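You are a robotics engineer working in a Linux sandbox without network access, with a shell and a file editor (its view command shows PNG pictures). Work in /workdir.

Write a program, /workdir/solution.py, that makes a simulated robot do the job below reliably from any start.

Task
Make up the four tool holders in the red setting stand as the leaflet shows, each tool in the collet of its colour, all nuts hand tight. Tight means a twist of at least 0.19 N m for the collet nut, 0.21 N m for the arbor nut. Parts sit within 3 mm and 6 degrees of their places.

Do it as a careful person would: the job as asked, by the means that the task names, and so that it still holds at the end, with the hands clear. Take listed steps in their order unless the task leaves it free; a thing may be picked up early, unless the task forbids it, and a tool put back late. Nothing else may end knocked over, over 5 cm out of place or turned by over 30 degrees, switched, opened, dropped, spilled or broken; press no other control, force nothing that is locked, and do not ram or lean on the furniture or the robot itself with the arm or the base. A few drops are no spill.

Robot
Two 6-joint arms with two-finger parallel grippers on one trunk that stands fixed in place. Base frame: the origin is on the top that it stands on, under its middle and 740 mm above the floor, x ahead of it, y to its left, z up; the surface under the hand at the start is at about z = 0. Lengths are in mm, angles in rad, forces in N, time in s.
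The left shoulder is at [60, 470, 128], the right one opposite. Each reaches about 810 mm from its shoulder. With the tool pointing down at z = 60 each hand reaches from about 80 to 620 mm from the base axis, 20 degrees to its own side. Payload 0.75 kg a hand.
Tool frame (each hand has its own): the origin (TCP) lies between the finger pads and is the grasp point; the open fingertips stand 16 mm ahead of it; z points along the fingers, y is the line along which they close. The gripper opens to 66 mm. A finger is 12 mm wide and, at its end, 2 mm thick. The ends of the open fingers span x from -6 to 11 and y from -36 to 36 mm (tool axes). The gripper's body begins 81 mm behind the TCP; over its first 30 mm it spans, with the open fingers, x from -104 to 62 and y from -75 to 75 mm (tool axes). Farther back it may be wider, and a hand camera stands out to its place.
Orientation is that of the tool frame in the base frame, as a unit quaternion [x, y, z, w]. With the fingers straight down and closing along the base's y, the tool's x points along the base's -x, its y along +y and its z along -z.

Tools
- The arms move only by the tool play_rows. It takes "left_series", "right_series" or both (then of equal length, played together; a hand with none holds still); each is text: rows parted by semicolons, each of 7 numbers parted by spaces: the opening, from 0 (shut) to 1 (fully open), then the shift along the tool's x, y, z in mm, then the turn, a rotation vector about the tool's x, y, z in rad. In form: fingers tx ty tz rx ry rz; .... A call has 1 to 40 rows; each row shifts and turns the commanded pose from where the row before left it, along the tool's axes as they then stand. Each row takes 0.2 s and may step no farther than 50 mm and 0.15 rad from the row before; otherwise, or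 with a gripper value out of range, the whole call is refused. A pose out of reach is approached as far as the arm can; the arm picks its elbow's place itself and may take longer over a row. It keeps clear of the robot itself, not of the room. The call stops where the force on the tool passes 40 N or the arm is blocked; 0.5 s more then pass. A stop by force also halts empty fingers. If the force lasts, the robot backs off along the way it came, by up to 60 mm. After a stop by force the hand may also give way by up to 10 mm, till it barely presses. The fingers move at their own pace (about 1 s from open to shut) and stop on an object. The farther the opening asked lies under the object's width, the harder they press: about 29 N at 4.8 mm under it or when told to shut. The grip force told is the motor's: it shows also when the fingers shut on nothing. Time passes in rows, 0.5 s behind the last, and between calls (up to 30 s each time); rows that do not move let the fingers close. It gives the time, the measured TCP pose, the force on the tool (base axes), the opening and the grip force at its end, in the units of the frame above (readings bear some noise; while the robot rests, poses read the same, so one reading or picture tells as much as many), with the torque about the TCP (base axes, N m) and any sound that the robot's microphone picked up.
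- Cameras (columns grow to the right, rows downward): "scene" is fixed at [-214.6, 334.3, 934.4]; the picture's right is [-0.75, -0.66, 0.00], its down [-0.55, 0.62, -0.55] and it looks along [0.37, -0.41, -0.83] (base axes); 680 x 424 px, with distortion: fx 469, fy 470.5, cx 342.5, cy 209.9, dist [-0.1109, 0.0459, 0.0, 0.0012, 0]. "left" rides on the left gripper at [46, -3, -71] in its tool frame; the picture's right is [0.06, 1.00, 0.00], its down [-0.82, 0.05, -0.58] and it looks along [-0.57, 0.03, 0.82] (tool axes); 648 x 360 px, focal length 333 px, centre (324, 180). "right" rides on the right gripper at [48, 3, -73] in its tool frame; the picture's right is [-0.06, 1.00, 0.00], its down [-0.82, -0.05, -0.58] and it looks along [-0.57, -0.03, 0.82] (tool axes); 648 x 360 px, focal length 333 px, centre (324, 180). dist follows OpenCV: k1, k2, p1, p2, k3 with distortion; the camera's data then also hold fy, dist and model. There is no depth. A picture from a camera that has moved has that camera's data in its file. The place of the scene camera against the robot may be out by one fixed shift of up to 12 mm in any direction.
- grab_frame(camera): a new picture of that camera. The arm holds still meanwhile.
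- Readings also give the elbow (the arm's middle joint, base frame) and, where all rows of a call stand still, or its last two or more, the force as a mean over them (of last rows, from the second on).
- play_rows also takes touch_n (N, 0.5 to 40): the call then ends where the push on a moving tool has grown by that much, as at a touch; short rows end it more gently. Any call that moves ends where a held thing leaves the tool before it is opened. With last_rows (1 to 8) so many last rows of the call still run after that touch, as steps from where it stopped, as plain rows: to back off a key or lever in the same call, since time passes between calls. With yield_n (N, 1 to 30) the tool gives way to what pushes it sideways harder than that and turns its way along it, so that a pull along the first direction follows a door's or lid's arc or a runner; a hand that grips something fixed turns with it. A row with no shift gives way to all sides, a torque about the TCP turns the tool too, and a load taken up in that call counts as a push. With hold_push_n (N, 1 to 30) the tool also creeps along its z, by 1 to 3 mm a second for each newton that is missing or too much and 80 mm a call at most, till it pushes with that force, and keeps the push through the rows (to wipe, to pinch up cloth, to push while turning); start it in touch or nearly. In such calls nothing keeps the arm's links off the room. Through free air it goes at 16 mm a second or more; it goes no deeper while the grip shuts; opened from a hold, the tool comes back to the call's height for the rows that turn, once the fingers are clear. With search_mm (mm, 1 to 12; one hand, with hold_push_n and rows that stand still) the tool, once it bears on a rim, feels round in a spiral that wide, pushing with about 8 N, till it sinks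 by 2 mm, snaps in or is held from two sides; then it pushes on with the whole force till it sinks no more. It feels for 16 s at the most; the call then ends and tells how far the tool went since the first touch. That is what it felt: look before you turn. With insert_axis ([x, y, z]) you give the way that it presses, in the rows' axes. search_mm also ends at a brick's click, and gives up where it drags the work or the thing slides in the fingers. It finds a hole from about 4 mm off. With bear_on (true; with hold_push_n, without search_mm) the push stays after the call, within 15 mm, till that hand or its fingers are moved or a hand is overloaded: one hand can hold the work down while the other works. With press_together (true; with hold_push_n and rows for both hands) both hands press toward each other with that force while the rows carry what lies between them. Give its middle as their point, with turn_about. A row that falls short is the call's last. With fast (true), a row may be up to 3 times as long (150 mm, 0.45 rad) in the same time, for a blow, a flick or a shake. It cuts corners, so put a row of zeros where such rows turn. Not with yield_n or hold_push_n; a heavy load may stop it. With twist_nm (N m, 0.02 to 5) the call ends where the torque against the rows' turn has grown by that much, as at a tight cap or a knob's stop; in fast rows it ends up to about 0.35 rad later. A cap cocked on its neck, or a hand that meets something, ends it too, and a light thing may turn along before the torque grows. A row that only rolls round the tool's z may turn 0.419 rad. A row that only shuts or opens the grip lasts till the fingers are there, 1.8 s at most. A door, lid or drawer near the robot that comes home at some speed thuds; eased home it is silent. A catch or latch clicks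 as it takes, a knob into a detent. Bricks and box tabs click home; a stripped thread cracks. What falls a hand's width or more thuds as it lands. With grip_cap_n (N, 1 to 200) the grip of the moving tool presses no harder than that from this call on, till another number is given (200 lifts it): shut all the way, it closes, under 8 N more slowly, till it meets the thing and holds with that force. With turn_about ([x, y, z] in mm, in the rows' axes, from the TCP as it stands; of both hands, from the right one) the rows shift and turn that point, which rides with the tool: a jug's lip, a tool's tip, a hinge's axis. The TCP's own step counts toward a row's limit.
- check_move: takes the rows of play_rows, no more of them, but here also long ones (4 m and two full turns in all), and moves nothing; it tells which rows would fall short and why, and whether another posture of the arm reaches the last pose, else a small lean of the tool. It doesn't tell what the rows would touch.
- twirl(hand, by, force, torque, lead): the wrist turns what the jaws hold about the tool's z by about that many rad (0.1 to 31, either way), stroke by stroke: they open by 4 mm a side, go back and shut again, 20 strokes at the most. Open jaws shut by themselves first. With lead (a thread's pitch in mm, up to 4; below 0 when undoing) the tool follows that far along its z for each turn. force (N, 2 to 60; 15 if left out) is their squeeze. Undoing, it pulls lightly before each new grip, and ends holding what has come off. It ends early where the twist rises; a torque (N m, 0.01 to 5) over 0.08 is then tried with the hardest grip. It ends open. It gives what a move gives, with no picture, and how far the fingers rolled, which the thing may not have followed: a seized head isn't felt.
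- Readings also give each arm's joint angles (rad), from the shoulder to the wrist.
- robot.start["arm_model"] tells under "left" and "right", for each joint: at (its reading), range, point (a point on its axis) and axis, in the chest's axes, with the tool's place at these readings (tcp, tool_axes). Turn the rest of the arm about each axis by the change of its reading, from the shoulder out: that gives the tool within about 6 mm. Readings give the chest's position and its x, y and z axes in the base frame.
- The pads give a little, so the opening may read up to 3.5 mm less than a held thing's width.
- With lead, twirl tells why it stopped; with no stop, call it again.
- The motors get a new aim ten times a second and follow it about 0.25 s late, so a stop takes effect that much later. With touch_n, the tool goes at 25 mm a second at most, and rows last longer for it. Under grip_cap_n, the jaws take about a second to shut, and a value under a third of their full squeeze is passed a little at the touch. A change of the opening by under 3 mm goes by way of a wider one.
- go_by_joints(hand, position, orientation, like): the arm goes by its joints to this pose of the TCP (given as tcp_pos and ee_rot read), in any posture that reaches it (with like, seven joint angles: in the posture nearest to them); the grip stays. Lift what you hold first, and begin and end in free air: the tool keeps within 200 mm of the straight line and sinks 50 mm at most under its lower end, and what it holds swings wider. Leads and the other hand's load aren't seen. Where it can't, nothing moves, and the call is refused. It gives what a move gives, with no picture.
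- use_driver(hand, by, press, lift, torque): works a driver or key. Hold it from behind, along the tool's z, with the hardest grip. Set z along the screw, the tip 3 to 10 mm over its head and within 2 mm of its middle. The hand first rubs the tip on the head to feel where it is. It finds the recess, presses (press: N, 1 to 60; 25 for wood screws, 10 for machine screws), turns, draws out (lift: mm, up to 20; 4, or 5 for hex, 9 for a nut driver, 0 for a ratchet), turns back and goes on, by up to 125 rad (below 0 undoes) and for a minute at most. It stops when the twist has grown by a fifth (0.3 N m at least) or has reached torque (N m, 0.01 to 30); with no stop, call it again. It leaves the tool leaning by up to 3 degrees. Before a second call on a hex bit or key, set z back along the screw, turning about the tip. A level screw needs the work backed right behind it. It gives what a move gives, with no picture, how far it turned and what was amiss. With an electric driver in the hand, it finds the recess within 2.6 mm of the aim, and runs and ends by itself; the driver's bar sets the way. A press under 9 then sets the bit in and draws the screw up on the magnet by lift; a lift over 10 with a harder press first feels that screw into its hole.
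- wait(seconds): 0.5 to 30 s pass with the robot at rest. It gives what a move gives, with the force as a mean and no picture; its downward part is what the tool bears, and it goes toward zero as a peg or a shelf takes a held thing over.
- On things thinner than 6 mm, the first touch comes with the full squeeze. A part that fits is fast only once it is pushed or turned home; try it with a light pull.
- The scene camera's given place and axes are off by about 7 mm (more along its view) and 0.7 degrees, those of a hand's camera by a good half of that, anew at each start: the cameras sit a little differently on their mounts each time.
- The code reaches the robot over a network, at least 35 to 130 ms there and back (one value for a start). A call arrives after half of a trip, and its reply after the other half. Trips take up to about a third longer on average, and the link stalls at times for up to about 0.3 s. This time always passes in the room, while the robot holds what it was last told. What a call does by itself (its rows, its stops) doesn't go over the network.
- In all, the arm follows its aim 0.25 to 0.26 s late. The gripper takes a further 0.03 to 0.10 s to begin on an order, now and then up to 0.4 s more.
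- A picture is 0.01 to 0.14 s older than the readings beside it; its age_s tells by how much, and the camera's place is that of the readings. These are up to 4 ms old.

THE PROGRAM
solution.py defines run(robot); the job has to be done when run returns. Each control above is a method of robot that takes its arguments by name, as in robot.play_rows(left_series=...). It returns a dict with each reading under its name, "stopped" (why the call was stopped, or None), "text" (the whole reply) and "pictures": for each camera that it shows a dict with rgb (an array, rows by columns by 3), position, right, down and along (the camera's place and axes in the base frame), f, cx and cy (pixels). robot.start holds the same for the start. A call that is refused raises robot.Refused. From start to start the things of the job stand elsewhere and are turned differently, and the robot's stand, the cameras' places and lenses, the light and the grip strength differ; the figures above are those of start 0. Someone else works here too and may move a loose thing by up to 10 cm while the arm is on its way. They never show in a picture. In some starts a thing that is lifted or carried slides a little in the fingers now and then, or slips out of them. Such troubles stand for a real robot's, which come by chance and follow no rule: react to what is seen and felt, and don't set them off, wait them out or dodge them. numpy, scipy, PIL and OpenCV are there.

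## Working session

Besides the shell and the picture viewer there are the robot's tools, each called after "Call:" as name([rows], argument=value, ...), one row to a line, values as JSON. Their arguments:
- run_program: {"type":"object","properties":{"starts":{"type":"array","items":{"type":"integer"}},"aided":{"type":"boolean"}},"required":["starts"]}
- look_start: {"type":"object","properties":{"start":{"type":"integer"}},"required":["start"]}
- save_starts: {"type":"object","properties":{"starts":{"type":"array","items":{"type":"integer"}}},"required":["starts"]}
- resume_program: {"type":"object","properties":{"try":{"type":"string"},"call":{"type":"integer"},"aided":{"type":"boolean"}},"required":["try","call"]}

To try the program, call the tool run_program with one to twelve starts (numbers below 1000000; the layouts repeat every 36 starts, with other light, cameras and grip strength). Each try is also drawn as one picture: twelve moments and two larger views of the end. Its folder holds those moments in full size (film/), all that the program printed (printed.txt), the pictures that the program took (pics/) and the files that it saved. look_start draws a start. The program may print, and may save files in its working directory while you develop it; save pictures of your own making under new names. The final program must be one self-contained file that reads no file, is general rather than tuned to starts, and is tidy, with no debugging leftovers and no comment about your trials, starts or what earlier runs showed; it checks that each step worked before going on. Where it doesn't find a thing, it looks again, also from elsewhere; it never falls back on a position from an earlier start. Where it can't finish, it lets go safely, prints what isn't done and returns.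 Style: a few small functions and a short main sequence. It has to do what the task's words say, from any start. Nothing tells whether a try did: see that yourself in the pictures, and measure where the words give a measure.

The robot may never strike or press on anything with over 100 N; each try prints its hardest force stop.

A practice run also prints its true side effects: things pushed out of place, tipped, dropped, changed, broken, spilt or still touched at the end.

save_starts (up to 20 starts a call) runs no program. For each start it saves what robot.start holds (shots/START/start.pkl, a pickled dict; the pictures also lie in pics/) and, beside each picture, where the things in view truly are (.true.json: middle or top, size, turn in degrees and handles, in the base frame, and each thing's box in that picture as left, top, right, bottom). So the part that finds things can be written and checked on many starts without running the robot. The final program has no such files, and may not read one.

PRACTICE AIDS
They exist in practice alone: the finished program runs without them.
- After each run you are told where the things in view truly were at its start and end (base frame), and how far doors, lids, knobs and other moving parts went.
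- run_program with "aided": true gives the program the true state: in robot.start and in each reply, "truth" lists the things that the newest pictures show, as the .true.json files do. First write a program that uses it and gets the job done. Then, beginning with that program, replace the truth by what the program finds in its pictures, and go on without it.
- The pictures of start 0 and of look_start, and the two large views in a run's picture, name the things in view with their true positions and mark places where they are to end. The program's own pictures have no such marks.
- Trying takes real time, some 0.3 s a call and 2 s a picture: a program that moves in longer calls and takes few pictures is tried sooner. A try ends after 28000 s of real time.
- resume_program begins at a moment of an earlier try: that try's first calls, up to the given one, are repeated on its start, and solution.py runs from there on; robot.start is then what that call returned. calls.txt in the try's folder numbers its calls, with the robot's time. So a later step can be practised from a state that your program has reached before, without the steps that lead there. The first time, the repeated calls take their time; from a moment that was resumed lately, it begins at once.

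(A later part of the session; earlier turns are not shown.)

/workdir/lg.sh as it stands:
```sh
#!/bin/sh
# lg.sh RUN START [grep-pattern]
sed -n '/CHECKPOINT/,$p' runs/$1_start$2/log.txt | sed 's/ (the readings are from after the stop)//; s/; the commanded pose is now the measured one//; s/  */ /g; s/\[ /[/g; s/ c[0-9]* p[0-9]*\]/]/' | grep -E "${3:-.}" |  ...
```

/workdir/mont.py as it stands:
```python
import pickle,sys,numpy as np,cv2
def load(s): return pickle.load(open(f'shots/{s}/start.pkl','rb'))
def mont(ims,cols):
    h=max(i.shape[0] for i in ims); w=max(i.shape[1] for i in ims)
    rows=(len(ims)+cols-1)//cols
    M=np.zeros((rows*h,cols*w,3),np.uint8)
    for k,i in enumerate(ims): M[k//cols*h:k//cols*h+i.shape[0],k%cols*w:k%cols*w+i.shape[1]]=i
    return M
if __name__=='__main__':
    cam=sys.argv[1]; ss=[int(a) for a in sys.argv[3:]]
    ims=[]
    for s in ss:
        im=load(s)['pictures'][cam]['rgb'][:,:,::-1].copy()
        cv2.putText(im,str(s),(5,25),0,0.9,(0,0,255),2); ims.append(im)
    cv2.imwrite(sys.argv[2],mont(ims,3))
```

```bash
cd /workdir && cat src/h_*.py src/i_*.py
```

```text
# ---------------------------------------------------------------- finding the parts

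# Slopes at which parts are sought, for small parts and for holders: as laid out, as fallen, and in any way.
LAID_OUT, FALLEN, ANY_WAY = ([90], [0]), ([90, 0, -90], [0, 14, -14]), (span(-90, 90, 30), span(-90, 90, 15))
FAR_WINDOWS, NEAR_WINDOWS = (5, 3.5, 2.5, 2), (10, 7, 5, 3, 2)   # pixels within which edges are sought, step by step


def features(view, kind):
    """For each pixel: the direction of the edges near it (as a doubled angle) and how much it looks like the kind's mark."""
    image = np.sqrt(cv2.GaussianBlur(view.rgb, (0, 0), 0.7) / view.arm.lens.grey).astype(np.float32)
    dx, dy = cv2.Sobel(image, -1, 1, 0, scale=1 / 8), cv2.Sobel(image, -1, 0, 1, scale=1 / 8)
    energy = (dx * dx + dy * dy).sum(2) + 0.03 ** 2
    stack = np.dstack([(dx * dx - dy * dy).sum(2) / energy, 2 * (dx * dy).sum(2) / energy, view.mask(kind.mark)])
    return cv2.GaussianBlur(stack.astype(np.float32), (0, 0), 1.2) * view.free[..., None]


def rough_match(view, image, kind, points, axes):
    """How well a view's features fit parts with their marks at the points and with these axes."""
    toward = unit(view.eye - points)
    aspect = np.round(np.arccos(np.clip((toward * axes).sum(1), -1, 1)) / np.pi * (len(kind.signs) - 1)).astype(int)
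    side = unit(np.cross(axes, toward))
    frames = (np.stack([np.cross(side, axes), side, axes], 1) @ view.pose[:3, :3]).astype(np.float32)
    origins = ((points - view.eye) @ view.pose[:3, :3])[:, None].astype(np.float32)
    seen = np.concatenate([kind.edge_points[aspect], kind.face_points[aspect]], 1) @ frames + origins
    flat = seen[..., :2] / np.maximum(seen[..., 2:], 5)
    values = sample(image, flat * view.arm.lens.focal + view.arm.lens.centre.astype(np.float32))
    tangents = kind.tangents[aspect] @ frames
    count = tangents.shape[1]
    u, v = np.moveaxis(tangents[..., :2] - flat[:, :count] * tangents[..., 2:], -1, 0)
    edges = (((v * v - u * u) * values[:, :count, 0] - 2 * u * v * values[:, :count, 1]) / (u * u + v * v + 0.01)).mean(1)
    return edges + 0.4 * (values[:, count:, 2] * kind.signs[aspect]).sum(1)


def attitudes(kind, slopes):
    """Ways in which a part may rest: the axes for each slope (degrees), with the height of the mark over the support."""
    for slope in np.radians(slopes[kind.name in HOLDERS]):
        headings = circle(int(44.5 * np.cos(slope)) + 1)
        axes = np.c_[np.cos(slope) * np.cos(headings), np.cos(slope) * np.sin(headings), np.sin(slope) + 0 * headings]
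        yield axes, np.max((kind.solid.start - [0, kind.mark_height]) @ [np.cos(slope), -np.sin(slope)])


def view_worth(view, heights, points):
    """How good a view is for each point: near, from above and unhidden."""
    offset = view.eye - points
    worth = np.minimum(offset[:, Z] / length(offset), 0.85) ** 2 / np.maximum(length(offset), 150) * (offset[:, Z] > 0.4 * length(offset))
    worth *= view.shows(view.project(points[:, None] + 14 * grid([-1, 1], [-1, 1], [0]))).all(1)
    worth[worth > 0] *= ~heights.hides(view.eye, points[worth > 0] + 12 * UP)
    return worth


def likely_points(cell, views, marks, height, spreading, near):
    """Points at a height over the table or the board near which the views show a mark; near a point also over the stand."""
    points = []
    for support in (0, BOARD_TOP) if near is None else (0, POT.bottom, BOARD_TOP, POT.top):
        mark, weight = consensus(views, marks, height + support)
        likely = cv2.dilate(mark * (weight > 0.01), np.ones((2 * int(spreading / PLAN_CELL) + 1,) * 2)) > 0.3
        likely[1::2], likely[:, 1::2] = False, False
        level = plan_points(likely, height + support)
        points.append(level[cell.on_board(level) == (support > 0)] if near is None else level[length((level - near)[:, :2]) < 50])
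    return np.vstack(points)


def scored(views, images, kind, heights, points, axes):
    """For each point of a kind's mark a row: how well the best of the axes fits, the point and that axis."""
    points = points[(heights.top(points) < points[:, Z]) & (np.abs(points[:, :2] - TABLE_MIDDLE) < TABLE_REACH).all(1)]
    worth = np.array([view_worth(view, heights, points) for view in views])
    worth *= worth >= np.sort(worth, axis=0)[-min(4, len(views))]
    scores = np.zeros((len(points), len(axes)))
    for view, image, own in zip(views, images, worth / (worth.sum(0) + 1e-3)):
        shown = np.flatnonzero(own)
        for part in np.array_split(shown, len(shown) * len(axes) // 4000 + 1) if len(shown) else []:
            score = rough_match(view, image, kind, np.repeat(points[part], len(axes), 0), np.tile(axes, (len(part), 1)))
            scores[part] += own[part, None] * score.reshape(len(part), -1)
    return np.c_[scores.max(1), points, axes[scores.argmax(1)]]


def guesses(cell, views, kind, heights, slopes, near):
    """Yields poses that may be those of a kind's parts, the likeliest first."""
    images, options = [features(view, kind) for view in views], []
    for axes, height in attitudes(kind, slopes):
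        spreading = 0.7 * kind.solid.radius * (abs(axes[0, Z]) > 0.6)
        points = likely_points(cell, views, [image[..., 2] for image in images], height, spreading, near)
        options.append(scored(views, images, kind, heights, points, axes))
    for berth in cell.berths(kind.name):
        points = berth + grid(span(-6, 6, 2), span(-6, 6, 2), [kind.mark_height])
        options.append(scored(views, images, kind, heights, points, UP[None]))
    options = np.vstack(options)
    while np.any(options[:, 0] > 0.1):
        _, point, axis = np.split(options[options[:, 0].argmax()], [1, 4])
        yield pointing(point, axis) @ shift(-kind.mark_height * UP)
        options = options[(length(options[:, 1:4] - point) > 15) | (options[:, 4:] @ axis < 0.9)]


def colour_fit(views, thing, others):
    """How well the views show the thing's materials where they should be (0 to 1)."""
    fits, materials = [np.zeros(0)], [np.zeros(0)]
    for view in views:
        pixels = view.project(thing.skin()[::len(thing.solid.skin) // 700 + 1])
        pixels = pixels[view.shows(pixels)]
        _, which, _, material = first_hits([thing] + others, view.eye, view.rays(pixels))
        telling = (which == 0) & (material > NAMES.index("steel"))
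        if telling.any():
            fits.append(likeness(view.hsv(sample(view.rgb, pixels[telling][None]))[0], material[telling]))
            materials.append(material[telling])
    fits, materials = np.concatenate(fits), np.concatenate(materials)
    share = 85 if thing.name in CUTTERS else 45
    return min([np.percentile(fits[materials == material], share) for material in np.unique(materials)], default=0.5)


def fitted(views, thing, others, doubt, windows):
    """The thing moved onto its edges, and how well it then matches the views (0 to 1)."""
    middle = thing.pose @ shift(thing.solid.middle * UP)
    pose, _, share = fit_edges(views, [thing], others, middle, doubt, windows)
    thing = thing.at(pose @ shift(-thing.solid.middle * UP))
    return thing, share * min(1.0, colour_fit(views, thing, others) / 0.7)


def resting_doubt(thing):
    """How far off a first guess at a resting thing may be."""
    if abs(thing.axis[Z]) > 0.995:
        return doubt_of(0.05 if thing.name in CUTTERS else 0.01, [4, 4, 1])
    return doubt_of([0.1, 0.1, 0.01], [3, 4, 4])


def best_views(views, heights, thing, count=3):
    worth = np.array([view_worth(view, heights, thing.centre[None])[0] for view in views])
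    return [views[k] for k in np.argsort(-worth)[:count] if worth[k] > 0]


def candidates(cell, views, kind, slopes, near=None):
    """What may be parts of a kind in the views, apart from the known things: pairs of thing and match."""
    heights, taken, found = cell.heights(), cell.around(), []
    for pose in guesses(cell, views, kind, heights, slopes, near):
        thing = Thing(kind.name, kind.solid, pose)
        if not overlap(thing, taken):
            found.append(fitted(best_views(views, heights, thing), thing, taken, resting_doubt(thing), FAR_WINDOWS))
            taken += [found[-1][0]] if found[-1][1] > 0.5 and near is None else []
        if len(found) > (9 if kind.name in HOLDERS or near is not None else kind.count + 2):
            break
    return sorted(found, key=lambda entry: -entry[1])


def recognise(cell, views, names, slopes, near=None):
    """Adds the missing parts of these kinds that the views show to the known things."""
    found = [entry for name in names if cell.missing(name) for entry in candidates(cell, views, KINDS[name], slopes, near)]
    for thing, match in sorted(found, key=lambda entry: -entry[1]):
        if match > 0.33 and cell.missing(thing.name) and not overlap(thing, cell.around()):
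            cell.things.append(thing)
            dbg("found", thing.name, "%.2f" % match, thing.centre, thing.axis)


def survey(cell, views):
    """Looks over the table and notes the fixtures and the parts on it."""
    heights = cell.heights()
    worth = (heights.top(TABLE_POINTS) < TABLE_POINTS[:, Z]).astype(float)
    for view in views:
        view.update()
        worth[well_seen(view.arm, (view.reading + view.arm.offsets)[None], TABLE_POINTS)[0] & ~heights.hides(view.eye, TABLE_POINTS)] *= 0.15
    for arm in cell.arms[::-1]:
        views += sweep(cell, arm, TABLE_POINTS, worth, 14)
    note_fixtures(cell, views)
    recognise(cell, views, KINDS, LAID_OUT)


def note_fixtures(cell, views):
    leaflet, cell.board, rack = find_leaflet(views), find_board(views), find_rack(views)
    if leaflet is None or cell.board is None:
        raise Trouble("the leaflet or the board is not to be seen")
    cell.slabs = [leaflet, slab(cell.board, -BOARD_SIZE / 2, BOARD_SIZE / 2, BOARD_TOP), slab(cell.stand, (-54, -180), (39, 180), POT.bottom)]
    cell.sockets = [Thing("socket", SOCKET, cell.board @ shift(point)) for point in TOOL_HOLES]
    if rack is not None:
        cell.slabs.append(slab(rack, (-81, -81), (81, 81), RACK_POT.bottom))
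        cell.rack_pots = [Thing("rack", RACK_POT, rack @ shift(point * RACK_PITCH)) for point in grid([-0.5, 0.5], [-0.5, 0.5], [0])]
    cell.surveyed = True


def forget_gone(cell, views):
    """Forgets the loose parts that near views should show but do not. Cutters show too faintly for that."""
    for thing in cell.loose(set(KINDS) - set(CUTTERS)):
        near = [view for view in views if length(view.eye - thing.centre) < 330]
        near = best_views(near, cell.heights([thing]), thing) if near else []
        if near and fitted(near, thing, cell.around([thing]), resting_doubt(thing), NEAR_WINDOWS)[1] < 0.1:
            dbg("gone", thing.name, thing.centre)
            cell.forget(thing, thing.centre)


def follow_up(cell, views, name, least, tried):
    """Takes a closer look at what resembles a missing part in the views, unless it was tried before."""
    forget_gone(cell, views[-3:])
    for thing, match in candidates(cell, views, KINDS[name], FALLEN)[:4]:
        mark = place(thing.pose) + KINDS[name].mark_height * thing.axis
        if cell.missing(name) and match >= least and all(length((mark - point)[:2]) > 30 for point in tried):
            dbg("follow up", name, "%.2f" % match, mark)
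            tried.append(mark)
            with suppress(Trouble):
                close = [look_at(cell, cell.arms, thing, 0.8)]
                close.append(look_at(cell, cell.arms, thing, 1.0, close))
                forget_gone(cell, close)
                recognise(cell, close, HOLDERS if name in HOLDERS else [name], ANY_WAY, mark)


def search(cell, name, earlier):
    """Seeks the missing parts of a kind: by earlier views, around the place where one was last, then all over the table."""
    tried, last = [], cell.last_seen.get(name, place(cell.stand))
    if earlier:
        follow_up(cell, earlier, name, 0.1, tried)
    for radius in (130, 280, 1500):
        points, views = TABLE_POINTS[length((TABLE_POINTS - last)[:, :2]) < radius], []
        worth = (cell.heights().top(points) < points[:, Z] + 30).astype(float)
        for arm in sorted(cell.arms, key=lambda arm: length(place(arm.base) - last)):
            for view in sweep(cell, arm, points, worth, 0.08 * len(points) ** 0.7, 400) if cell.missing(name) else ():
                views.append(view)
                follow_up(cell, [view], name, 0.25, tried)
                if not cell.missing(name):
                    return
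        if views and cell.missing(name):
            follow_up(cell, views, name, 0.05, tried)


def seek_missing(cell, needed=None, earlier=()):
    """Searches once for each kind of part that is missing, and up to three times for the one that is needed now."""
    for name in list(KINDS) * 2:
        while cell.missing(name) and cell.searches[name] < (3 if name == needed and not cell.loose([name]) else 1):
            cell.searches[name] += 1
            dbg("SEARCH", name)
            search(cell, name, earlier)


# ---------------------------------------------------------------- planning a move

class Grip:
    """A way to hold a part: at a height of its axis, with the tool tilted from that axis and drawn back by some depth."""

    def __init__(self, height, width, tilt, depth, cost):
        self.height, self.width, self.tilt, self.cost = height, width, tilt, cost
        self.in_hand = shift([1.2, 0, depth]) @ spin(Y, np.pi + tilt) @ shift(-height * UP)


def grips(height, width, tilts, depths=(0,), cost=0.0):
    """Grips with the tool tilted either way; those with the camera beneath the hand see less and cost more."""
    return [Grip(height, width, np.radians(side * tilt), depth, cost + min(tilt, 90) / 30 + depth / 4 + 3 * (30 < side * tilt < 90))
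            for tilt in tilts for side in ((1, -1) if tilt else (1,)) for depth in depths]


SLIGHT, STEEP, ACROSS = (0, 12, 24), (40, 50, 60, 70, 80, 90), (60, 75, 90, 105, 120, 135)
HOLDER_GRIPS = (grips(10, 45, STEEP, (0, 8)) + grips(10, 45, (105, 120, 135), (0, 8))
                + grips(-16, 28, ACROSS, (0, 8), 4) + grips(-34, 23, ACROSS, (0, 8), 8))
COLLET_GRIPS = grips(31, 25, SLIGHT + (36, 48)) + grips(26, 25, (45, 60, 75), (8,), 2)
GRIPS = {
    "chuck": grips(44, 32, SLIGHT) + HOLDER_GRIPS + grips(36, 32, ACROSS, (0, 8), 4),
    "arbor": grips(31.5, 35, SLIGHT, (11,), -2.5) + HOLDER_GRIPS + grips(48, 16, ACROSS, (0, 8), 8),
    "yellow collet": COLLET_GRIPS, "blue collet": COLLET_GRIPS, "green collet": COLLET_GRIPS,
    "drill": grips(74, 8, SLIGHT + (36, 48, 60)) + grips(62, 8, (75, 90), (13.5,)),
    "reamer": grips(76, 10, SLIGHT + (36, 48, 60)) + grips(62, 10, (75, 90), (12.5,)),
    "end mill": grips(68, 12, SLIGHT + (36, 48, 60)) + grips(62, 12, (75, 90), (12,)),
    "collet nut": grips(20, 42, SLIGHT),
    "spacer": grips(19, 30, SLIGHT),
    "brush": grips(19, 55, SLIGHT),
    "washer": grips(18.5, 36, SLIGHT),
    "arbor nut": grips(20, 30, SLIGHT),
}


class Place:
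    """A pose at which a part is taken or let go, with what it goes into or onto there and the room around."""

    def __init__(self, cell, thing, pose, least_rise):
        there = thing.at(pose)
        self.pose, self.name, self.foot = pose, thing.name, there.foot
        self.column = cell.column(place(pose), [thing]) if pose[Z, Z] > 0.95 else []
        self.mouth = max([other.top() - there.underside() for other in self.column], default=0.0)
        self.rise = max(least_rise, self.mouth + 12 + KEY_HEIGHT * (thing.name in HOLDERS))
        self.heights = cell.heights([thing, *self.column], floor=1 + cell.support(there.centre))


class Stance:
    """How an arm stands to take or give a part: the tool there and above, the opening, and a cost for the risk."""

    def __init__(self, arm, grip, tool, hover, opening, cost):
        self.arm, self.grip, self.tool, self.hover, self.opening, self.cost = arm, grip, tool, hover, opening, cost

    def move_by(self, motion):
        self.tool, self.hover = motion @ self.tool, motion @ self.hover

    def raised(self, height):
        """The tool on its way down from above, when it is still so high."""
        share = min(1.0, height / (self.hover[Z, 3] - self.tool[Z, 3]))
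        return self.tool @ from_twist(share * to_twist(inverse(self.tool) @ self.hover))


def hovers(arm, tools, where):
    """Tool poses above the given ones and their joints. Where the arm's reach ends, they lean a little about the part's foot."""
    poses = shift(where.rise * UP) @ tools
    joints = arm.solve(poses, 0.07)
    across = np.cross(unit((where.foot - place(arm.base)) * [1, 1, 0]), UP)
    for lean in (0.1, 0.2) if where.name not in CUTTERS else ():
        short = np.isnan(joints[:, 0])
        poses[short] = from_twist(np.r_[lean * across, where.foot + where.rise * UP]) @ shift(-where.foot) @ tools[short]
        joints[short] = arm.solve(poses[short], 0.07)
    return poses, joints


def stance(arm, grip, where, in_hand=None, prefer=lambda joints: 0.1 * np.abs(joints[:, 5])):
    """The best way round a part's axis to hold it at a place, or None."""
    tools = where.pose @ spin(Z, circle(48)) @ inverse(grip.in_hand if in_hand is None else in_hand)
    joints = arm.solve(tools, 0.1)
    reached = ~np.isnan(joints[:, 0]) & (np.abs(tools[:, Z, Y]) < 0.45) & (tools[:, Z, Z] < 0.1)
    if not reached.any():
        return None
    tools, joints = tools[reached], joints[reached]
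    above, above_joints = hovers(arm, tools, where)
    cost = grip.cost + 6 * np.abs(tools[:, Z, Y]) + 0.3 * np.abs(joints[:, 3]) + prefer(joints) + 10 * length(above[:, :3, Z] - tools[:, :3, Z])
    cost += WEIGHTS.get(where.name, 0.5) * np.maximum(length((place(tools) - place(arm.base))[:, :2]) - 540, 0) / 90
    cost += arm.shunned(joints) + arm.shunned(np.nan_to_num(above_joints))
    cost += np.where(np.abs(above_joints - joints).max(1) < 0.8, 0, 99)
    cost += np.interp(where.heights.clearance(body_points(arm, joints)), [0, 2.5, 5, 10, 15, 25], [99, 9, 4, 1.5, 0.5, 0])
    openings = np.minimum(grip.width + np.array([16, 7]), OPEN)
    kept = [where.heights.clearance(carried(tools, finger_points(opening))) for opening in openings]
    costs = cost + np.interp(kept, [-2.5, 0, 2.5, 5, 10], [99, 7, 3, 1, 0]) + [[0], [1.5]]
    wide, best = np.unravel_index(costs.argmin(), costs.shape)
    return Stance(arm, grip, tools[best], above[best], openings[wide], costs.min()) if costs.min() < 99 else None


def stances(where, ways):
    """The stances at a place for ways of holding, these being pairs of arm and grip."""
    return {way: found for way in ways if (found := stance(*way, where))}


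def cheapest(first, second):
    """The cost and the way of holding that serve two places best."""
    return min([(first[way].cost + second[way].cost, way) for way in first if way in second], key=lambda entry: entry[0], default=(np.inf, None))


def table_spots(cell, thing, count):
    """Roomy spots on the table that lie well apart, those between the arms first."""
    spots = grid(span(120, 420, 10), span(-560, 560, 10), [0])
    heights = cell.heights([thing])
    room = cv2.distanceTransform((heights.layers[..., 0] < 1).astype(np.uint8), cv2.DIST_L2, 3)[heights.cells(spots)] * heights.CELL
    needed = 70 if thing.name in HOLDERS + CUTTERS else thing.solid.radius + 22
    farthest = np.max([length(spots - place(arm.base)) for arm in cell.arms], axis=0)
    worth, chosen = np.where(room > 0.7 * needed, 6 * np.minimum(room, needed + 10) - farthest, -np.inf), []
    while len(chosen) < count and np.isfinite(worth.max()):
        chosen.append(spots[worth.argmax()])
        worth[length(spots - chosen[-1]) < needed] = -np.inf
    return chosen


def resting_poses(cell, thing):
    """Poses in which a part can wait for another grip or for the other arm."""
    if thing.name in CUTTERS:
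        collets = [other for other in cell.things if other.fitted and other.name in COLLETS and other.solid.start[0, 0] > thing.solid.radius]
        return [other.pose for other in collets + cell.sockets if not any(part.name in CUTTERS for part in cell.column(other.centre))]
    if thing.name not in HOLDERS:
        return [shift(spot) for spot in table_spots(cell, thing, 5)]
    poses = [pot.pose @ shift(LET_GO[thing.name] * UP) for pot in cell.pots if cell.column(pot.centre) == [pot]]
    for spot in table_spots(cell, thing, 4):
        lying = shift(spot + 22 * UP) @ spin(Z, circle(8)) @ spin(Y, np.pi / 2) @ shift(-thing.solid.middle * UP)
        poses += list(lying)
    return poses


def plan_move(cell, thing, pot):
    """The next move of a part toward its pot: the cost of the whole way, the stance to take it, and where it goes."""
    ways = [(arm, grip) for arm in cell.arms for grip in GRIPS[thing.name]]
    goal = Place(cell, thing, pot.pose @ shift(LET_GO[thing.name] * UP), 25)
    takes = stances(Place(cell, thing, thing.pose, 55), ways)
    gives = stances(goal, [way for way in ways if fit_for_pot(thing, way[1])])
    cost, way = cheapest(takes, gives)
    best = cost, takes.get(way), goal
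    if cost > 12:
        likely = [way for found in (takes, gives) for arm in cell.arms
                  for way in sorted([way for way in found if way[0] is arm], key=lambda way: found[way].cost)[:5]]
        for pose in resting_poses(cell, thing):
            rest = Place(cell, thing, pose, 45)
            if rest.column or rest.heights.clearance(thing.at(pose).skin()[None] + 2 * UP)[0] >= 10:
                there = stances(rest, dict.fromkeys(likely))
                cost, way = cheapest(takes, {way: there[way] for way in there if fit_for_pot(thing, way[1]) or not rest.column})
                cost += cheapest(there, gives)[0] + 3
                best = min(best, (cost, takes.get(way), rest), key=lambda plan: plan[0])
    return best


def fit_for_pot(thing, grip):
    """Whether a grip leaves free the end of the part that goes in first."""
    return grip.height > 0 and (grip.tilt == 0 or thing.name not in NUTS)
```

```bash
cd /workdir && cat src/j_*.py
```

```text
# ---------------------------------------------------------------- looking closely

def measured(cell, views, thing):
    """A thing as near views show it, and the match. On a pot it may stand higher or lower than was thought."""
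    stacked = any(thing in cell.column(pot.centre) for pot in cell.pots)
    doubt = doubt_of(0.03, [1.5, 1.5, 4]) if stacked else resting_doubt(thing)
    starts = [thing.at(shift(lift * UP) @ thing.pose) for lift in ((0, -4, 4, 8) if stacked else (0,))]
    seen, match = max((fitted(views, start, cell.around([thing]), doubt, NEAR_WINDOWS) for start in starts), key=lambda entry: entry[1])
    seen.pose = shift(max(0, cell.support(seen.centre) - 1 - seen.underside()) * (seen.name not in CUTTERS) * UP) @ seen.pose
    dbg("look", thing.name, "pic", [view.n for view in views], "match %.2f" % match, seen.centre - thing.centre, "at", place(seen.pose), seen.axis)
    return seen, match


def inspect(cell, arms, thing):
    """Looks at a thing from close by and notes how it stands. One that is gone is sought anew."""
    views = []
    while len(views) < 3:
        views.append(look_at(cell, arms, thing, 0.6 if thing.axis[Z] > 0.95 else 0.9, views))
        seen, match = measured(cell, views[-1:], thing)
        if match > 0.3:
            thing.pose = seen.pose
            trn(thing)
            return views[-1]
    trn(thing)
    cell.forget(thing, thing.centre)
    seek_missing(cell, earlier=views)
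    raise Trouble("the %s was not where it had been" % thing.name)


def reversed_holder(pose):
    """A holder's pose, turned end for end about its flange."""
    return pose @ shift(20 * UP) @ spin(X, np.pi)


def tell_holders_apart(cell):
    """Looks at the holders from close by: which are real, which way round they lie and which is the arbor."""
    readings = []
    for thing in cell.loose(HOLDERS):
        view = look_at(cell, cell.arms, thing, 0.9)
        cell.things.remove(thing)
        fits = {name: max((measured(cell, [view], Thing(name, KINDS[name].solid, pose)) for pose in (thing.pose, reversed_holder(thing.pose))),
                          key=lambda entry: entry[1]) for name in HOLDERS}
        best, match = max(fits.values(), key=lambda entry: entry[1])
        if match > 0.3 and not overlap(best, cell.things):
            cell.things.append(best)
            readings.append((fits["arbor"][1] - fits["chuck"][1], best, fits))
    for rank, (lead, best, fits) in enumerate(sorted(readings, key=lambda entry: -entry[0])):
        cell.things.remove(best)
        name = "arbor" if rank == 0 and (lead > 0 or len(readings) == 4) else "chuck"
        cell.things.append(fits[name][0])
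        dbg("holder", name, "lead %.2f" % lead, fits[name][0].centre)


def fit_load(view, arm, starts, doubt):
    """The motion of the held part, in the tool's frame, that fits a view best, and the share of its edges found."""
    fits = []
    for twist in starts:
        start = view.tool @ from_twist(twist)
        pose, _, share = fit_edges([view], [arm.held.at(start @ arm.in_hand)], [], start, doubt, NEAR_WINDOWS)
        fits.append((inverse(view.tool) @ pose, share - 0.03 * length(twist * [2, 1, 2, 0.1, 0.1, 0.1])))
    return max(fits, key=lambda entry: entry[1])


def look_at_load(arm):
    """Measures how the part sits in the hand, where it may have swung or slid. Returns the view."""
    if not arm.holds():
        raise Trouble("the %s has slipped out" % arm.held.name)
    view, name, none = arm.look(), arm.held.name, [0]
    swings = span(-0.3, 0.3, 0.1) if name in HOLDERS else (0, -0.15, 0.15) if name in COLLETS + CUTTERS else none
    doubt = doubt_of([0.01, 0.08 if len(swings) > 1 else 0.01, 0.01], [2, 0.5, 2])
    motion, share = fit_load(view, arm, grid(none, swings, none, none, none, none), doubt)
    if share < 0.42:
        swings, slides = span(-1.2, 1.2, 0.12) if name in HOLDERS else span(-0.45, 0.45, 0.15), (-6, 0, 6)
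        wider = fit_load(view, arm, grid(none, swings, none, slides, none, slides), doubt_of([0.05, 0.08, 0.05], [3, 0.5, 3]))
        dbg("wider %.2f -> %.2f" % (share, wider[1]))
        motion, share = wider if wider[1] > share + 0.05 else (motion, share)
    dbg("load", name, "pic", view.n, "share %.2f gap %.1f" % (share, arm.gap), to_twist(motion) * [57, 57, 57, 1, 1, 1])
    if share > 0.25:
        arm.in_hand = motion @ arm.in_hand
    elif name in HOLDERS:
        raise Trouble("the %s does not show in the hand" % name)
    dbg("believed", arm.load.centre, "tilt %.1f" % np.degrees(np.arccos(arm.load.axis[Z])))
    trn(arm.load)
    return view


def sighted(view, where, load):
    """The pose of a place as this view has it; that takes out what is left of the arm's errors."""
    pose, _, share = fit_edges([view], where.column, [load], where.pose, doubt_of(0.002, [2, 2, 1]), (10, 6, 3, 2))
    dbg("target share %.2f" % share, place(pose) - place(where.pose))
    return pose if share > 0.2 else where.pose


# ---------------------------------------------------------------- taking and giving

def close_to(arm):
    return lambda joints: 2 * length(joints - arm.joints)


def centred(in_hand):
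    """A part's pose in the hand once the flat pads have closed on it."""
    axis = unit(in_hand[:3, Z] * [1, 0, 1])
    return shift(place(in_hand) * [1, 0, 1]) @ spin(Y, np.arctan2(axis[X], axis[Z]))


def approach(cell, thing, plan, earlier=()):
    """Brings the open fingers around a part, with a last look from above it. Returns the tool's pose there."""
    arm = plan.arm
    arm.opening = OPEN
    view = cell.look_from(arm, arm.solve(plan.hover))
    if thing.name not in CUTTERS and measured(cell, [view], thing)[1] < 0.12:
        inspect(cell, [arm], thing)
        raise Trouble("the %s does not show from above" % thing.name)
    seen = measured(cell, [*earlier, view], thing)[0]
    tool, thing.pose = seen.pose @ inverse(thing.pose) @ plan.tool, seen.pose
    arm.opening = plan.opening
    settle(arm, shift(min(30, thing.top() - thing.underside() + 5) * UP) @ tool, 2.0)
    if settle(arm, tool, 1.5, step=8) > 4:
        raise Trouble("the fingers do not get around the %s" % thing.name)
    return tool


def close_on(arm, thing, grip):
    arm.grip = grip
    arm.set_opening(0)
    dbg("gripped", thing.name, arm.side, "h %.0f tilt %.0f gap %.1f" % (grip.height, np.degrees(grip.tilt), arm.gap))
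    if not arm.holds():
        raise Trouble("the fingers missed the %s" % thing.name)


def pick(cell, thing, plan, view):
    arm = plan.arm
    tool = approach(cell, thing, plan, [view] if view.arm is arm else [])
    close_on(arm, thing, plan.grip)
    arm.take(thing, centred(inverse(arm.tool) @ thing.pose))
    thing.pose = None
    glide(arm, tool @ inverse(plan.tool) @ plan.hover, 10)
    look_at_load(arm)


def giving_stance(arm, where, prefer):
    plan = stance(arm, arm.grip, where, arm.in_hand, prefer)
    if plan is None:
        raise Trouble("the %s cannot be given as it is held" % arm.held.name)
    return plan


def carry(cell, arm, where):
    """Takes the held part over a place and sights on that. Returns the stance for giving it there."""
    wound_back = arm.held.name in NUTS and where.column
    plan = giving_stance(arm, where, lambda joints: 3 * np.abs(joints[:, 5] + 2.3) if wound_back else 0.1 * np.abs(joints[:, 5]))
    for _ in range(4):
        cell.move(arm, arm.solve(plan.hover), 0.6 if arm.held.name in HOLDERS else 0.9)
        before = arm.in_hand
        view = look_at_load(arm)
        plan = giving_stance(arm, where, close_to(arm))
        if before[:3, Z] @ arm.in_hand[:3, Z] > 0.998:
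            break
    if where.column:
        plan.move_by(sighted(view, where, arm.load) @ inverse(where.pose))
    return plan


def slide_in(arm, plan, where):
    """Lowers the held part step by step. Where it is held up, it feels for its hole. Tells whether it got down."""
    def miss():
        return place(arm.load.pose) - place(plan.tool @ arm.in_hand)

    for _ in range(10):
        level = miss()[Z] - 10 if miss()[Z] > 13 else 0
        glide(arm, plan.raised(level), 5, free=False)
        dbg("slid to %.0f" % level, miss())
        if miss()[Z] > level + 4.5 and where.column:
            arm.play([arm.row()] * 3, hold_push_n=6, search_mm=4, insert_axis=(-arm.in_hand[:3, Z]).tolist())
            dbg("felt in", miss())
        if miss()[Z] > level + 4.5 or length(miss()[:2]) > 7:
            return False
        if level == 0:
            return True
    return False


def lower_holder(arm, plan, where, foot):
    """Lowers a holder's taper into a pot. A holder that meets the rim swings in the fingers, so that is checked on the way."""
    before = arm.in_hand
    if settle(arm, plan.raised(where.mouth - 15), 2.0, foot, 6) > 6:
        return False
    look_at_load(arm)
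    plan.move_by(plan.tool @ before @ inverse(plan.tool @ arm.in_hand))
    return before[:3, Z] @ arm.in_hand[:3, Z] > np.cos(0.1) and settle(arm, plan.tool, 1.5, step=8) < 5


def lower(arm, plan, where):
    """Takes the held part from above its place down into it. Tells whether it got there."""
    name, foot = arm.held.name, arm.held.at(arm.in_hand).foot
    if settle(arm, plan.raised(where.mouth + 4), 2.0 if name in HOLDERS else 0.9, foot) > 4:
        return False
    if name in HOLDERS and where.column:
        return lower_holder(arm, plan, where, foot)
    if name == "collet nut" and where.column:
        settle(arm, plan.raised(10), 0.9, foot, 10)
    return slide_in(arm, plan, where)


def let_go(arm, plan, where):
    thing = arm.held
    arm.release(plan.opening)
    arm.take(None, None)
    dbg("let go", place(arm.tool) - place(plan.tool))
    drop = LET_GO[thing.name] - SEATED[thing.name] - KEY_HEIGHT * (thing.name in HOLDERS)
    thing.pose = shift(-drop * bool(where.column) * UP) @ where.pose


def lift_to(arm, height, step=15.0, free=True):
    glide(arm, shift((height - arm.tool[Z, 3]) * UP) @ arm.tool, step, free)


def deliver(cell, arm, where):
    """Puts the held part in a place. A nut is screwed on there."""
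    for _ in range(3):
        plan = carry(cell, arm, where)
        if lower(arm, plan, where):
            break
        dbg("not in", place(inverse(where.pose) @ arm.load.pose))
        trn(arm.load)
        lift_to(arm, plan.hover[Z, 3], 8, False)
    else:
        raise Trouble("the %s does not go in" % arm.held.name)
    dbg("put at", place(inverse(where.pose) @ arm.load.pose))
    trn(arm.load)
    if arm.held.name in NUTS and where.column:
        nut = arm.held
        nut.pose = plan.tool @ arm.in_hand
        arm.take(None, None)
        screw_on(arm, nut)
        lift_to(arm, plan.hover[Z, 3])
    else:
        let_go(arm, plan, where)
        glide(arm, plan.raised(25))
        arm.opening = OPEN
        glide(arm, plan.hover)


# ---------------------------------------------------------------- turning

NUT_PITCH, WRIST_END = 1.5, 2.8
# Twist read at the wrist (N m), with about 0.1 of its own friction: the aim, and the least that counts as tight.
TWIST_AIM, TWIST_LEAST = 0.45, 0.33


def regrip(arm, nut, way):
    """Winds the open hand back and closes it on a nut, with the wrist's axis on the nut's."""
    grip = GRIPS[nut.name][0]
    arm.roll(-way * WRIST_END - arm.reading[5])
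    heading = spin(Z, np.arctan2(arm.tool[Y, X], arm.tool[X, X]))
    if settle(arm, shift(place(nut.pose) + grip.height * UP) @ heading @ spin(X, np.pi)) > 4:
        raise Trouble("the fingers do not get around the %s" % nut.name)
    close_on(arm, nut, grip)


def stroke(arm, nut, way, twist):
    """Turns a nut on (way 1) or off (way -1) as far as the wrist goes, and lets go. Tells whether the twist stopped it."""
    if arm.opening > 0:
        regrip(arm, nut, way)
    glide(arm, shift(-(1 + 2.5 * way) * UP) @ arm.tool, free=False)
    before = arm.reading[5]
    stopped = arm.roll(way * WRIST_END - before, 0.2, twist_nm=twist)
    nut.wound = max(nut.wound + (arm.reading[5] - before) / (2 * np.pi), 0)
    dbg("stroke, wound %.2f" % nut.wound, stopped, place(arm.tool) - place(nut.pose), "gap", arm.gap)
    nut.pose[Z, 3] = max(LET_GO[nut.name] - NUT_PITCH * nut.wound, SEATED[nut.name])
    arm.release(arm.grip.width + 14)
    dbg("  released", place(arm.tool) - place(nut.pose))
    trn(nut)
    return stopped


def tighten(arm, nut):
    """Turns a nut on in small steps, which never run back, and lets go. Tells whether it bore enough twist."""
    regrip(arm, nut, 1)
    twists = [0.0]
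    while len(twists) < 16 and twists[-1] < TWIST_AIM:
        arm.roll(0.04, 0.025)
        twists.append(-arm.torque @ arm.told[:3, Z])
    dbg("tighten", np.array(twists), "gap", arm.gap)
    arm.release(arm.grip.width + 14)
    trn(nut)
    return max(twists) > TWIST_LEAST


def screw_on(arm, nut):
    for _ in range(14):
        if stroke(arm, nut, 1, 0.25) and tighten(arm, nut):
            nut.turned = True
            return
    raise Trouble("the %s does not get tight" % nut.name)


def screw_off(arm, nut):
    """Turns a nut back till it lies loose on the end of its thread."""
    for _ in range(int(nut.wound * np.pi / WRIST_END) + 2):
        stroke(arm, nut, -1, 2.0)
    nut.wound = 0.0


def turn_onto_keys(arm, holder):
    """Turns a holder in its pot, bearing down lightly, till the pot's keys drop into its slots."""
    close_on(arm, holder, GRIPS[holder.name][0])
    roll = arm.row(np.array([0, 0, -0.14 * np.sign(arm.joints[5]), 0, 0, 0]))
    arm.play([arm.row()] * 3 + [roll] * 25, twist_nm=0.25, hold_push_n=4)
    arm.release(OPEN)
    dbg("keyed, released", place(arm.tool) - place(holder.pose))
    holder.pose, holder.turned = shift((SEATED[holder.name] - place(holder.pose)[Z]) * UP) @ holder.pose, True


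def turn(cell, thing, action):
    """Brings the handier arm's fingers around an upright part, with the wrist wound up, and lets it turn the part."""
    where = Place(cell, thing, thing.pose, 45)
    plans = [stance(arm, GRIPS[thing.name][0], where, prefer=lambda joints: 20 * (np.abs(joints[:, 5]) < 0.9)) for arm in cell.arms]
    if not any(plans):
        raise Trouble("no arm can turn the %s" % thing.name)
    plan = min(filter(None, plans), key=lambda plan: plan.cost + effort(plan.arm, plan.arm.solve(plan.hover)))
    approach(cell, thing, plan)
    action(plan.arm, thing)
    lift_to(plan.arm, plan.hover[Z, 3])


# ---------------------------------------------------------------- the job

def rise(arm, height):
    try:
        glide(arm, arm.tool_at(raised(arm, arm.joints, height)), 10, free=False)
    except Trouble:
        arm.play([arm.row(np.r_[0, 0, 0, 10 * arm.tool[Z, :3]])] * 3)
        arm.forget_command()


def set_down(cell, arm):
    """Puts the held part wherever it can wait."""
    places = [Place(cell, arm.held, pose, 45) for pose in resting_poses(cell, arm.held)]
    options = [(plan.cost, where) for where in places if (plan := stance(arm, arm.grip, where, arm.in_hand))]
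    if not options:
        raise Trouble("there is no place for the %s" % arm.held.name)
    deliver(cell, arm, min(options, key=lambda option: option[0])[1])


def lay_down(cell, arm):
    """Lowers the held part onto a free spot of the table, however it hangs in the fingers."""
    spots = np.array(table_spots(cell, arm.held, 6)).reshape(-1, 1, 1, 3)
    tools = (shift(spots + 150 * UP) @ spin(Z, circle(12))[:, None] @ spin(Y, np.pi + np.array([0, -0.6, -1.1]))).reshape(-1, 4, 4)
    joints = arm.solve(tools, 0.1)
    cost = 5 * np.maximum((tools @ arm.in_hand)[:, Z, Z] * (arm.held.name in HOLDERS + CUTTERS), 0) + effort(arm, joints) / 3
    cost += 0 * arm.solve(shift(-130 * UP) @ tools)[:, 0] + 10 * (arm_clearance(arm, cell.heights(), np.nan_to_num(joints), OPEN) < 25)
    if np.isfinite(cost).any():
        cell.move(arm, joints[np.nanargmin(cost)], 0.6)
    descend(arm)


def recover(cell, arm):
    """Frees a hand after a mishap and lifts it clear."""
    arm.play([arm.row()] * 2)
    for way_down in (set_down, lay_down):
        if arm.held is not None and arm.holds():
            try:
                rise(arm, 50)
                way_down(cell, arm)
            except Trouble as trouble:
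                dbg("TROUBLE in recover", trouble)
                print("Putting down:", trouble)
    if arm.held is not None:
        cell.forget(arm.held, arm.load.centre)
    arm.release(max(arm.opening, arm.gap + 12))
    arm.take(None, None)
    rise(arm, 50)


def best_move(cell, name, pot):
    """The loose part of a kind that gets to a pot most easily, with the plan for its next move."""
    plans = [(plan_move(cell, thing, pot), thing) for thing in cell.loose([name])]
    return min(plans, key=lambda entry: entry[0][0], default=((np.inf, None, None), None))


def move_on(cell, name, pot):
    """Moves a part into its pot, or to a place from which it can get there."""
    seek_missing(cell, name)
    (_, take, _), thing = best_move(cell, name, pot)
    if thing is None:
        raise Trouble("the %s is not to be found" % name)
    view = inspect(cell, cell.arms if take is None else [take.arm], thing)
    cost, take, where = plan_move(cell, thing, pot)
    if take is None:
        raise Trouble("there is no way to take the %s" % name)
    dbg("PLAN", name, "cost %.1f take %.1f" % (cost, take.cost), "from", thing.centre, "to", place(where.pose), where.pose[:3, Z])
    if thing.wound:
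        return turn(cell, thing, screw_off)
    thing.turned = False
    pick(cell, thing, take, view)
    deliver(cell, take.arm, where)


def seated(cell, thing, pot):
    """Turns a part home where that is needed, and checks by a look that it sits in its place."""
    if thing.name in HOLDERS + NUTS and not thing.turned:
        turn(cell, thing, turn_onto_keys if thing.name in HOLDERS else screw_on)
    inspect(cell, cell.arms, thing)
    seat = pot.pose @ shift(SEATED[thing.name] * UP)
    dbg("SEAT", thing.name, place(thing.pose) - place(seat), "tilt %.1f" % np.degrees(np.arccos(thing.axis[Z])))
    jammed = thing.name in NUTS and NUT_PITCH * thing.wound < LET_GO[thing.name] - SEATED[thing.name] - 3.5
    if length(place(thing.pose) - place(seat)) < 4 and thing.axis[Z] > np.cos(0.1) and not jammed:
        thing.pose, thing.fitted = seat, True
    return thing.fitted


def fit(cell, name, pot):
    """Brings a part of a kind to its place on a pot, starting over where something goes wrong."""
    for _ in range(10):
        try:
            if any(seated(cell, thing, pot) for thing in cell.column(pot.centre) if thing.name == name):
                return
            move_on(cell, name, pot)
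        except Trouble as trouble:
            dbg("TROUBLE", trouble)
            print("Starting over:", trouble)
            for arm in cell.arms:
                if not cell.parked(arm):
                    recover(cell, arm)
    raise Trouble("the %s could not be fitted" % name)


def hardship(cell, name, number):
    """How awkward it is to take the next part for a pot; below some level all are alike."""
    take = best_move(cell, name, cell.pots[number])[0][1]
    return np.inf if take is None else max(take.cost, 8)


def assemble(cell, to_do):
    """Fits the parts in the leaflet's order. Of the holders, those that lie free go first."""
    while to_do:
        holders = [job for job in to_do if job[0] in HOLDERS]
        name, number = min(holders, key=lambda job: hardship(cell, *job)) if len(holders) > 1 else to_do[0]
        fit(cell, name, cell.pots[number])
        to_do.remove((name, number))
        dbg("DONE", name, number)


# Each part with the number of its pot, T4 being the first.
LEAFLET = [("arbor", 3), ("chuck", 2), ("chuck", 1), ("chuck", 0),
           ("yellow collet", 0), ("blue collet", 1), ("green collet", 2),
           ("drill", 0), ("reamer", 1), ("end mill", 2),
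           ("collet nut", 0), ("collet nut", 1), ("collet nut", 2),
           ("spacer", 3), ("brush", 3), ("washer", 3), ("arbor nut", 3)]
```

```bash
cd /workdir && cat show.py off.py t36.py && ./lg.sh 023 16 "found|look|holder|follow|SEARCH|TROUBLE" 170 | head -70 && python show.py 023_start16 32-37
```

```text
import sys,glob,cv2
from mont import mont
d=glob.glob('runs/%s'%sys.argv[1])[0]; idx=[]
for a in sys.argv[2:]:
    idx+=list(range(int(a.split('-')[0]),int(a.split('-')[1])+1)) if '-' in a else [int(a)]
ims=[]
for i in idx:
    im=cv2.imread(d+'/v/%03d.png'%i); cv2.putText(im,str(i),(5,25),0,0.8,(0,0,255),2); ims.append(im)
cv2.imwrite('tmp/a.png',mont(ims,3 if len(ims)>4 else min(2,len(ims))))
import pickle,glob,re,os,time
from lib import *
from mont import load,mont
from truths import truth
np.set_printoptions(suppress=True,precision=2,linewidth=200)
def open_run(run):
    s=int(run.split('start')[1]); d='runs/'+run
    class R: start=load(s%36)
    cell=Cell(R); err,st,sg,greys=pickle.load(open(d+'/cal.pkl','rb')); views=[]; cell.set_stand(st)
    arms={a.side:a for a in cell.arms}
    P=[pickle.load(open(f,'rb')) for f in sorted(glob.glob(d+'/v/*.pkl'))]
    for p in P: a=arms[p['side']]; a.built_mount,a.built_shoulder=p['built_mount'],p['shoulder']
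    for a,e,g in zip(cell.arms,err,greys): a.set_errors(e); a.lens.grey=g
    cell.sightings=[(arms[x[0]],)+tuple(x[1:]) for x in sg]
    for i,p in enumerate(P):
        v=View(arms[p['side']],cv2.imread(d+'/v/%03d.png'%i)[...,::-1].copy(),p['reading'],p['gap']); v.n=i; v.info=p; views.append(v)
    return cell,views
NM={'collet chuck':'chuck','brush arbor':'arbor','spacer sleeve':'spacer','deburring brush':'brush','brush washer':'washer'}
def true_thing(t):
    so=KINDS[NM.get(t['name'],t['name'])].solid; a,b=np.radians([t['yaw'],t['tilt']]); ax=np.array([np.cos(a)*np.sin(b),np.sin(a)*np.sin(b),np.cos(b)])
    return Thing(NM.get(t['name'],t['name']),so,pointing(np.array(t['centre'])-so.middle*ax,ax))
def true_things(s): return [true_thing(t) for t in truth(s) if NM.get(t['name'],t['name']) in KINDS]
def draw(view,things,others=(),im=None,col=(0,255,0)):
    im=view.rgb[...,::-1].copy() if im is None else im
    for t in things:
        p,_,_=visible_edges(view,[t],[o for o in others if o is not t])
        for u in view.project(p): im[int(round(u[1])),int(round(u[0]))]=col
    return im
def crop(view,im,thing,size=200,R=None):
    c=view.project(thing.centre); r=(R or thing.solid.bound*1.25)*332.6/length(thing.centre-view.eye); k=size/2/r
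    return cv2.warpAffine(im,np.array([[k,0,size/2-k*c[0]],[0,k,size/2-k*c[1]]]),(size,size),flags=cv2.INTER_CUBIC)
from off import *
import lib,sys
lib.dbg=lambda *a:None
def prep(run):
    cell,views=open_run(run)
    n=int(re.search(r' p(\d+)\] CHECKPOINT',open('runs/%s/log.txt'%run).read())[1]) if run>'012' else len(views)
    views=[v for v in views[:n] if v.gap>60]; note_fixtures(cell,views); return cell,views
if __name__=='__main__':
  for run in sys.argv[1:]:
    cell,views=prep(run); T=[t for t in true_things(int(run.split('start')[1])%36) if t.name in HOLDERS]
    for name in HOLDERS:
        F=candidates(cell,views,KINDS[name])
        def lab(t):
            d=min([(length(t.centre-o.centre),i) for i,o in enumerate(T)]); o=T[d[1]]; return '%s%d:%.0f'%(o.name[0],d[1],d[0]) if d[0]<40 else 'x'
        print(run,name,*['%.2f(%s)'%(m,lab(t)) for t,m in F[:7]])
[177.4] look chuck pic [31] match 0.56 [-1.1 0.29 2.88] at [353.29 412.69 22.39] [0.81 0.59 -0.03]
[177.4] look chuck pic [31] match 0.26 [-0.14 0.24 1.63] at [369.87 425.17 21.75] [-0.8 -0.6 0. ]
[177.4] look arbor pic [31] match 0.35 [-0.22 0.47 1.88] at [353.98 413.14 21.75] [0.8 0.6 0. ]
[177.4] look arbor pic [31] match 0.29 [-0.39 0.51 1.88] at [369.68 425.35 21.75] [-0.79 -0.62 0.01]
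[180.8] look chuck pic [32] match 0.33 [-1.48 -0.29 1.31] at [250.88 240.66 22.39] [0.48 -0.88 -0.03]
[180.8] look chuck pic [32] match 0.27 [-1.41 -0.9 0.29] at [260.84 222.65 21.75] [-0.49 0.87 0. ]
[180.8] look arbor pic [32] match 0.31 [-1.37 -0.37 0.66] at [251.13 240.65 22.18] [0.49 -0.87 -0.02]
[180.8] look arbor pic [32] match 0.23 [-0.43 -0.18 1. ] at [261.81 223.37 22.59] [-0.48 0.87 -0.03]
[183.3] look chuck pic [33] match 0.44 [-0.15 0.59 2.03] at [385.33 39.69 22.4 ] [-0.75 0.66 -0.03]
[183.3] look chuck pic [33] match 0.31 [0.35 1.15 0.61] at [370.66 53.29 21.74] [0.75 -0.66 0.03]
[183.3] look arbor pic [33] match 0.40 [-0.04 0.72 1.45] at [385.36 39.74 22.4 ] [-0.75 0.66 -0.03]
[183.3] look arbor pic [33] match 0.33 [0.04 0.75 1.2 ] at [370.45 53. 21.74] [0.74 -0.67 0.04]
[186.7] look chuck pic [34] match 0.21 [0.72 -1.96 -0.69] at [479.74 344.59 22.24] [-0.72 0.69 0.04]
[186.7] look chuck pic [34] match 0.21 [2.75 -0.99 -0.13] at [467.31 359.38 21.75] [0.73 -0.68 0. ]
[186.7] look arbor pic [34] match 0.27 [1.73 -1.92 -0.56] at [480.8 344.69 21.75] [-0.73 0.68 0. ]
[186.7] look arbor pic [34] match 0.20 [2.3 -1.35 -0.03] at [466.83 358.98 22.08] [0.72 -0.69 0.01]
[186.7] holder chuck lead -0.02 [247.43 247.03 22.63]
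[186.7] holder chuck lead -0.04 [390.76 34.89 22.65]
[186.7] holder chuck lead -0.21 [347.44 408.42 22.63]
[186.7] SEARCH arbor
[186.7] follow up arbor 0.38 [476.24 353.13 24.33]
[219.5] follow up arbor 0.29 [479.23 316.21 24.37]
[245.8] follow up arbor 0.16 [351.01 169.25 25.24]
[259.3] follow up arbor 0.10 [336.45 30.74 24.28]
[286.7] follow up arbor 0.31 [295.49 180.27 24.8 ]
[336.7] follow up arbor 0.18 [391.89 279.66 22.5 ]
[353.9] follow up arbor 0.15 [417.73 159.8 24.6 ]
[386.8] follow up arbor 0.36 [296.71 -776.48 24.3 ]
[395.0] follow up arbor 0.33 [550.6 -779.84 24.16]
[483.2] follow up arbor 0.27 [151.58 412.43 25.27]
[530.5] follow up arbor 0.30 [156.97 500.17 22.91]
[536.1] found arbor 0.38 [148.83 543.45 106.76] [1. -0.01 0.04]
[564.9] look arbor pic [95] match 0.29 [-3.25 -0.15 -0.08] at [138.94 543.38 106.2 ] [1. -0.01 0.07]
[567.5] look arbor pic [96] match 0.09 [0.48 -3.99 -1.01] at [142.68 539.3 105.24] [1. 0.02 0.08]
[570.4] look arbor pic [97] match 0.00 [-0.73 -1.12 -0.3 ] at [141.48 541.97 106. ] [1. 0.06 0.07]
[570.4] SEARCH arbor
[570.4] follow up arbor 0.19 [142.57 531.31 24.29]
[582.8] follow up arbor 0.27 [162.69 504.04 25.07]
[589.6] follow up arbor 0.26 [162.41 471.8 25.27]
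[607.7] follow up arbor 0.50 [459.29 369.54 25.83]
[617.3] follow up arbor 0.06 [99.81 561.69 24.94]
[658.7] follow up arbor 0.30 [375.14 338.77 24.8 ]
[667.7] follow up arbor 0.16 [284.77 264.29 22.62]
[766.5] follow up arbor 0.28 [139.86 -779.94 25.07]
[801.3] TROUBLE the arbor was not where it had been
[815.6] SEARCH arbor
[825.7] follow up arbor 0.29 [116.71 560.77 24.4 ]
[838.4] follow up arbor 0.25 [159.98 439.99 24.64]
[861.4] follow up arbor 0.30 [161.18 488.14 24.99]
[882.0] follow up arbor 0.16 [291.9 255.15 24.7 ]
[890.1] follow up arbor 0.08 [358.16 259.72 24.53]
[907.7] follow up arbor 0.50 [438.32 251.57 23.96]
[912.5] follow up arbor 0.36 [471. 347.14 22.2 ]
[1025.0] follow up arbor 0.34 [76.16 -771.56 23.22]
[1039.6] follow up arbor 0.34 [272.29 -776.2 24.15]
[1048.2] follow up arbor 0.32 [304.37 -776.54 24.24]
[1056.6] follow up arbor 0.31 [547.57 -779.32 24.19]
[1068.1] SEARCH arbor
[1087.6] follow up arbor 0.27 [99.36 562.55 22.75]
[1105.5] follow up arbor 0.31 [155.36 424.4 24.85]
[1110.9] follow up arbor 0.08 [-34.23 511.89 22.5 ]
[1124.8] follow up arbor 0.08 [67.85 573.27 24.32]
[1138.3] follow up arbor 0.28 [147.81 524.2 24.59]
[1163.0] follow up arbor 0.20 [371.16 354.44 25.08]
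[1173.5] follow up arbor 0.17 [299.5 279.69 24.53]
[1185.3] follow up arbor 0.17 [379.88 304.63 24.22]
[1217.2] follow up arbor 0.38 [470.97 347.17 22.42]
[1308.0] follow up arbor 0.40 [220.5 -773.69 23.83]
[1331.9] TROUBLE the arbor is not to be found
[1344.2] TROUBLE the arbor is not to be found
```

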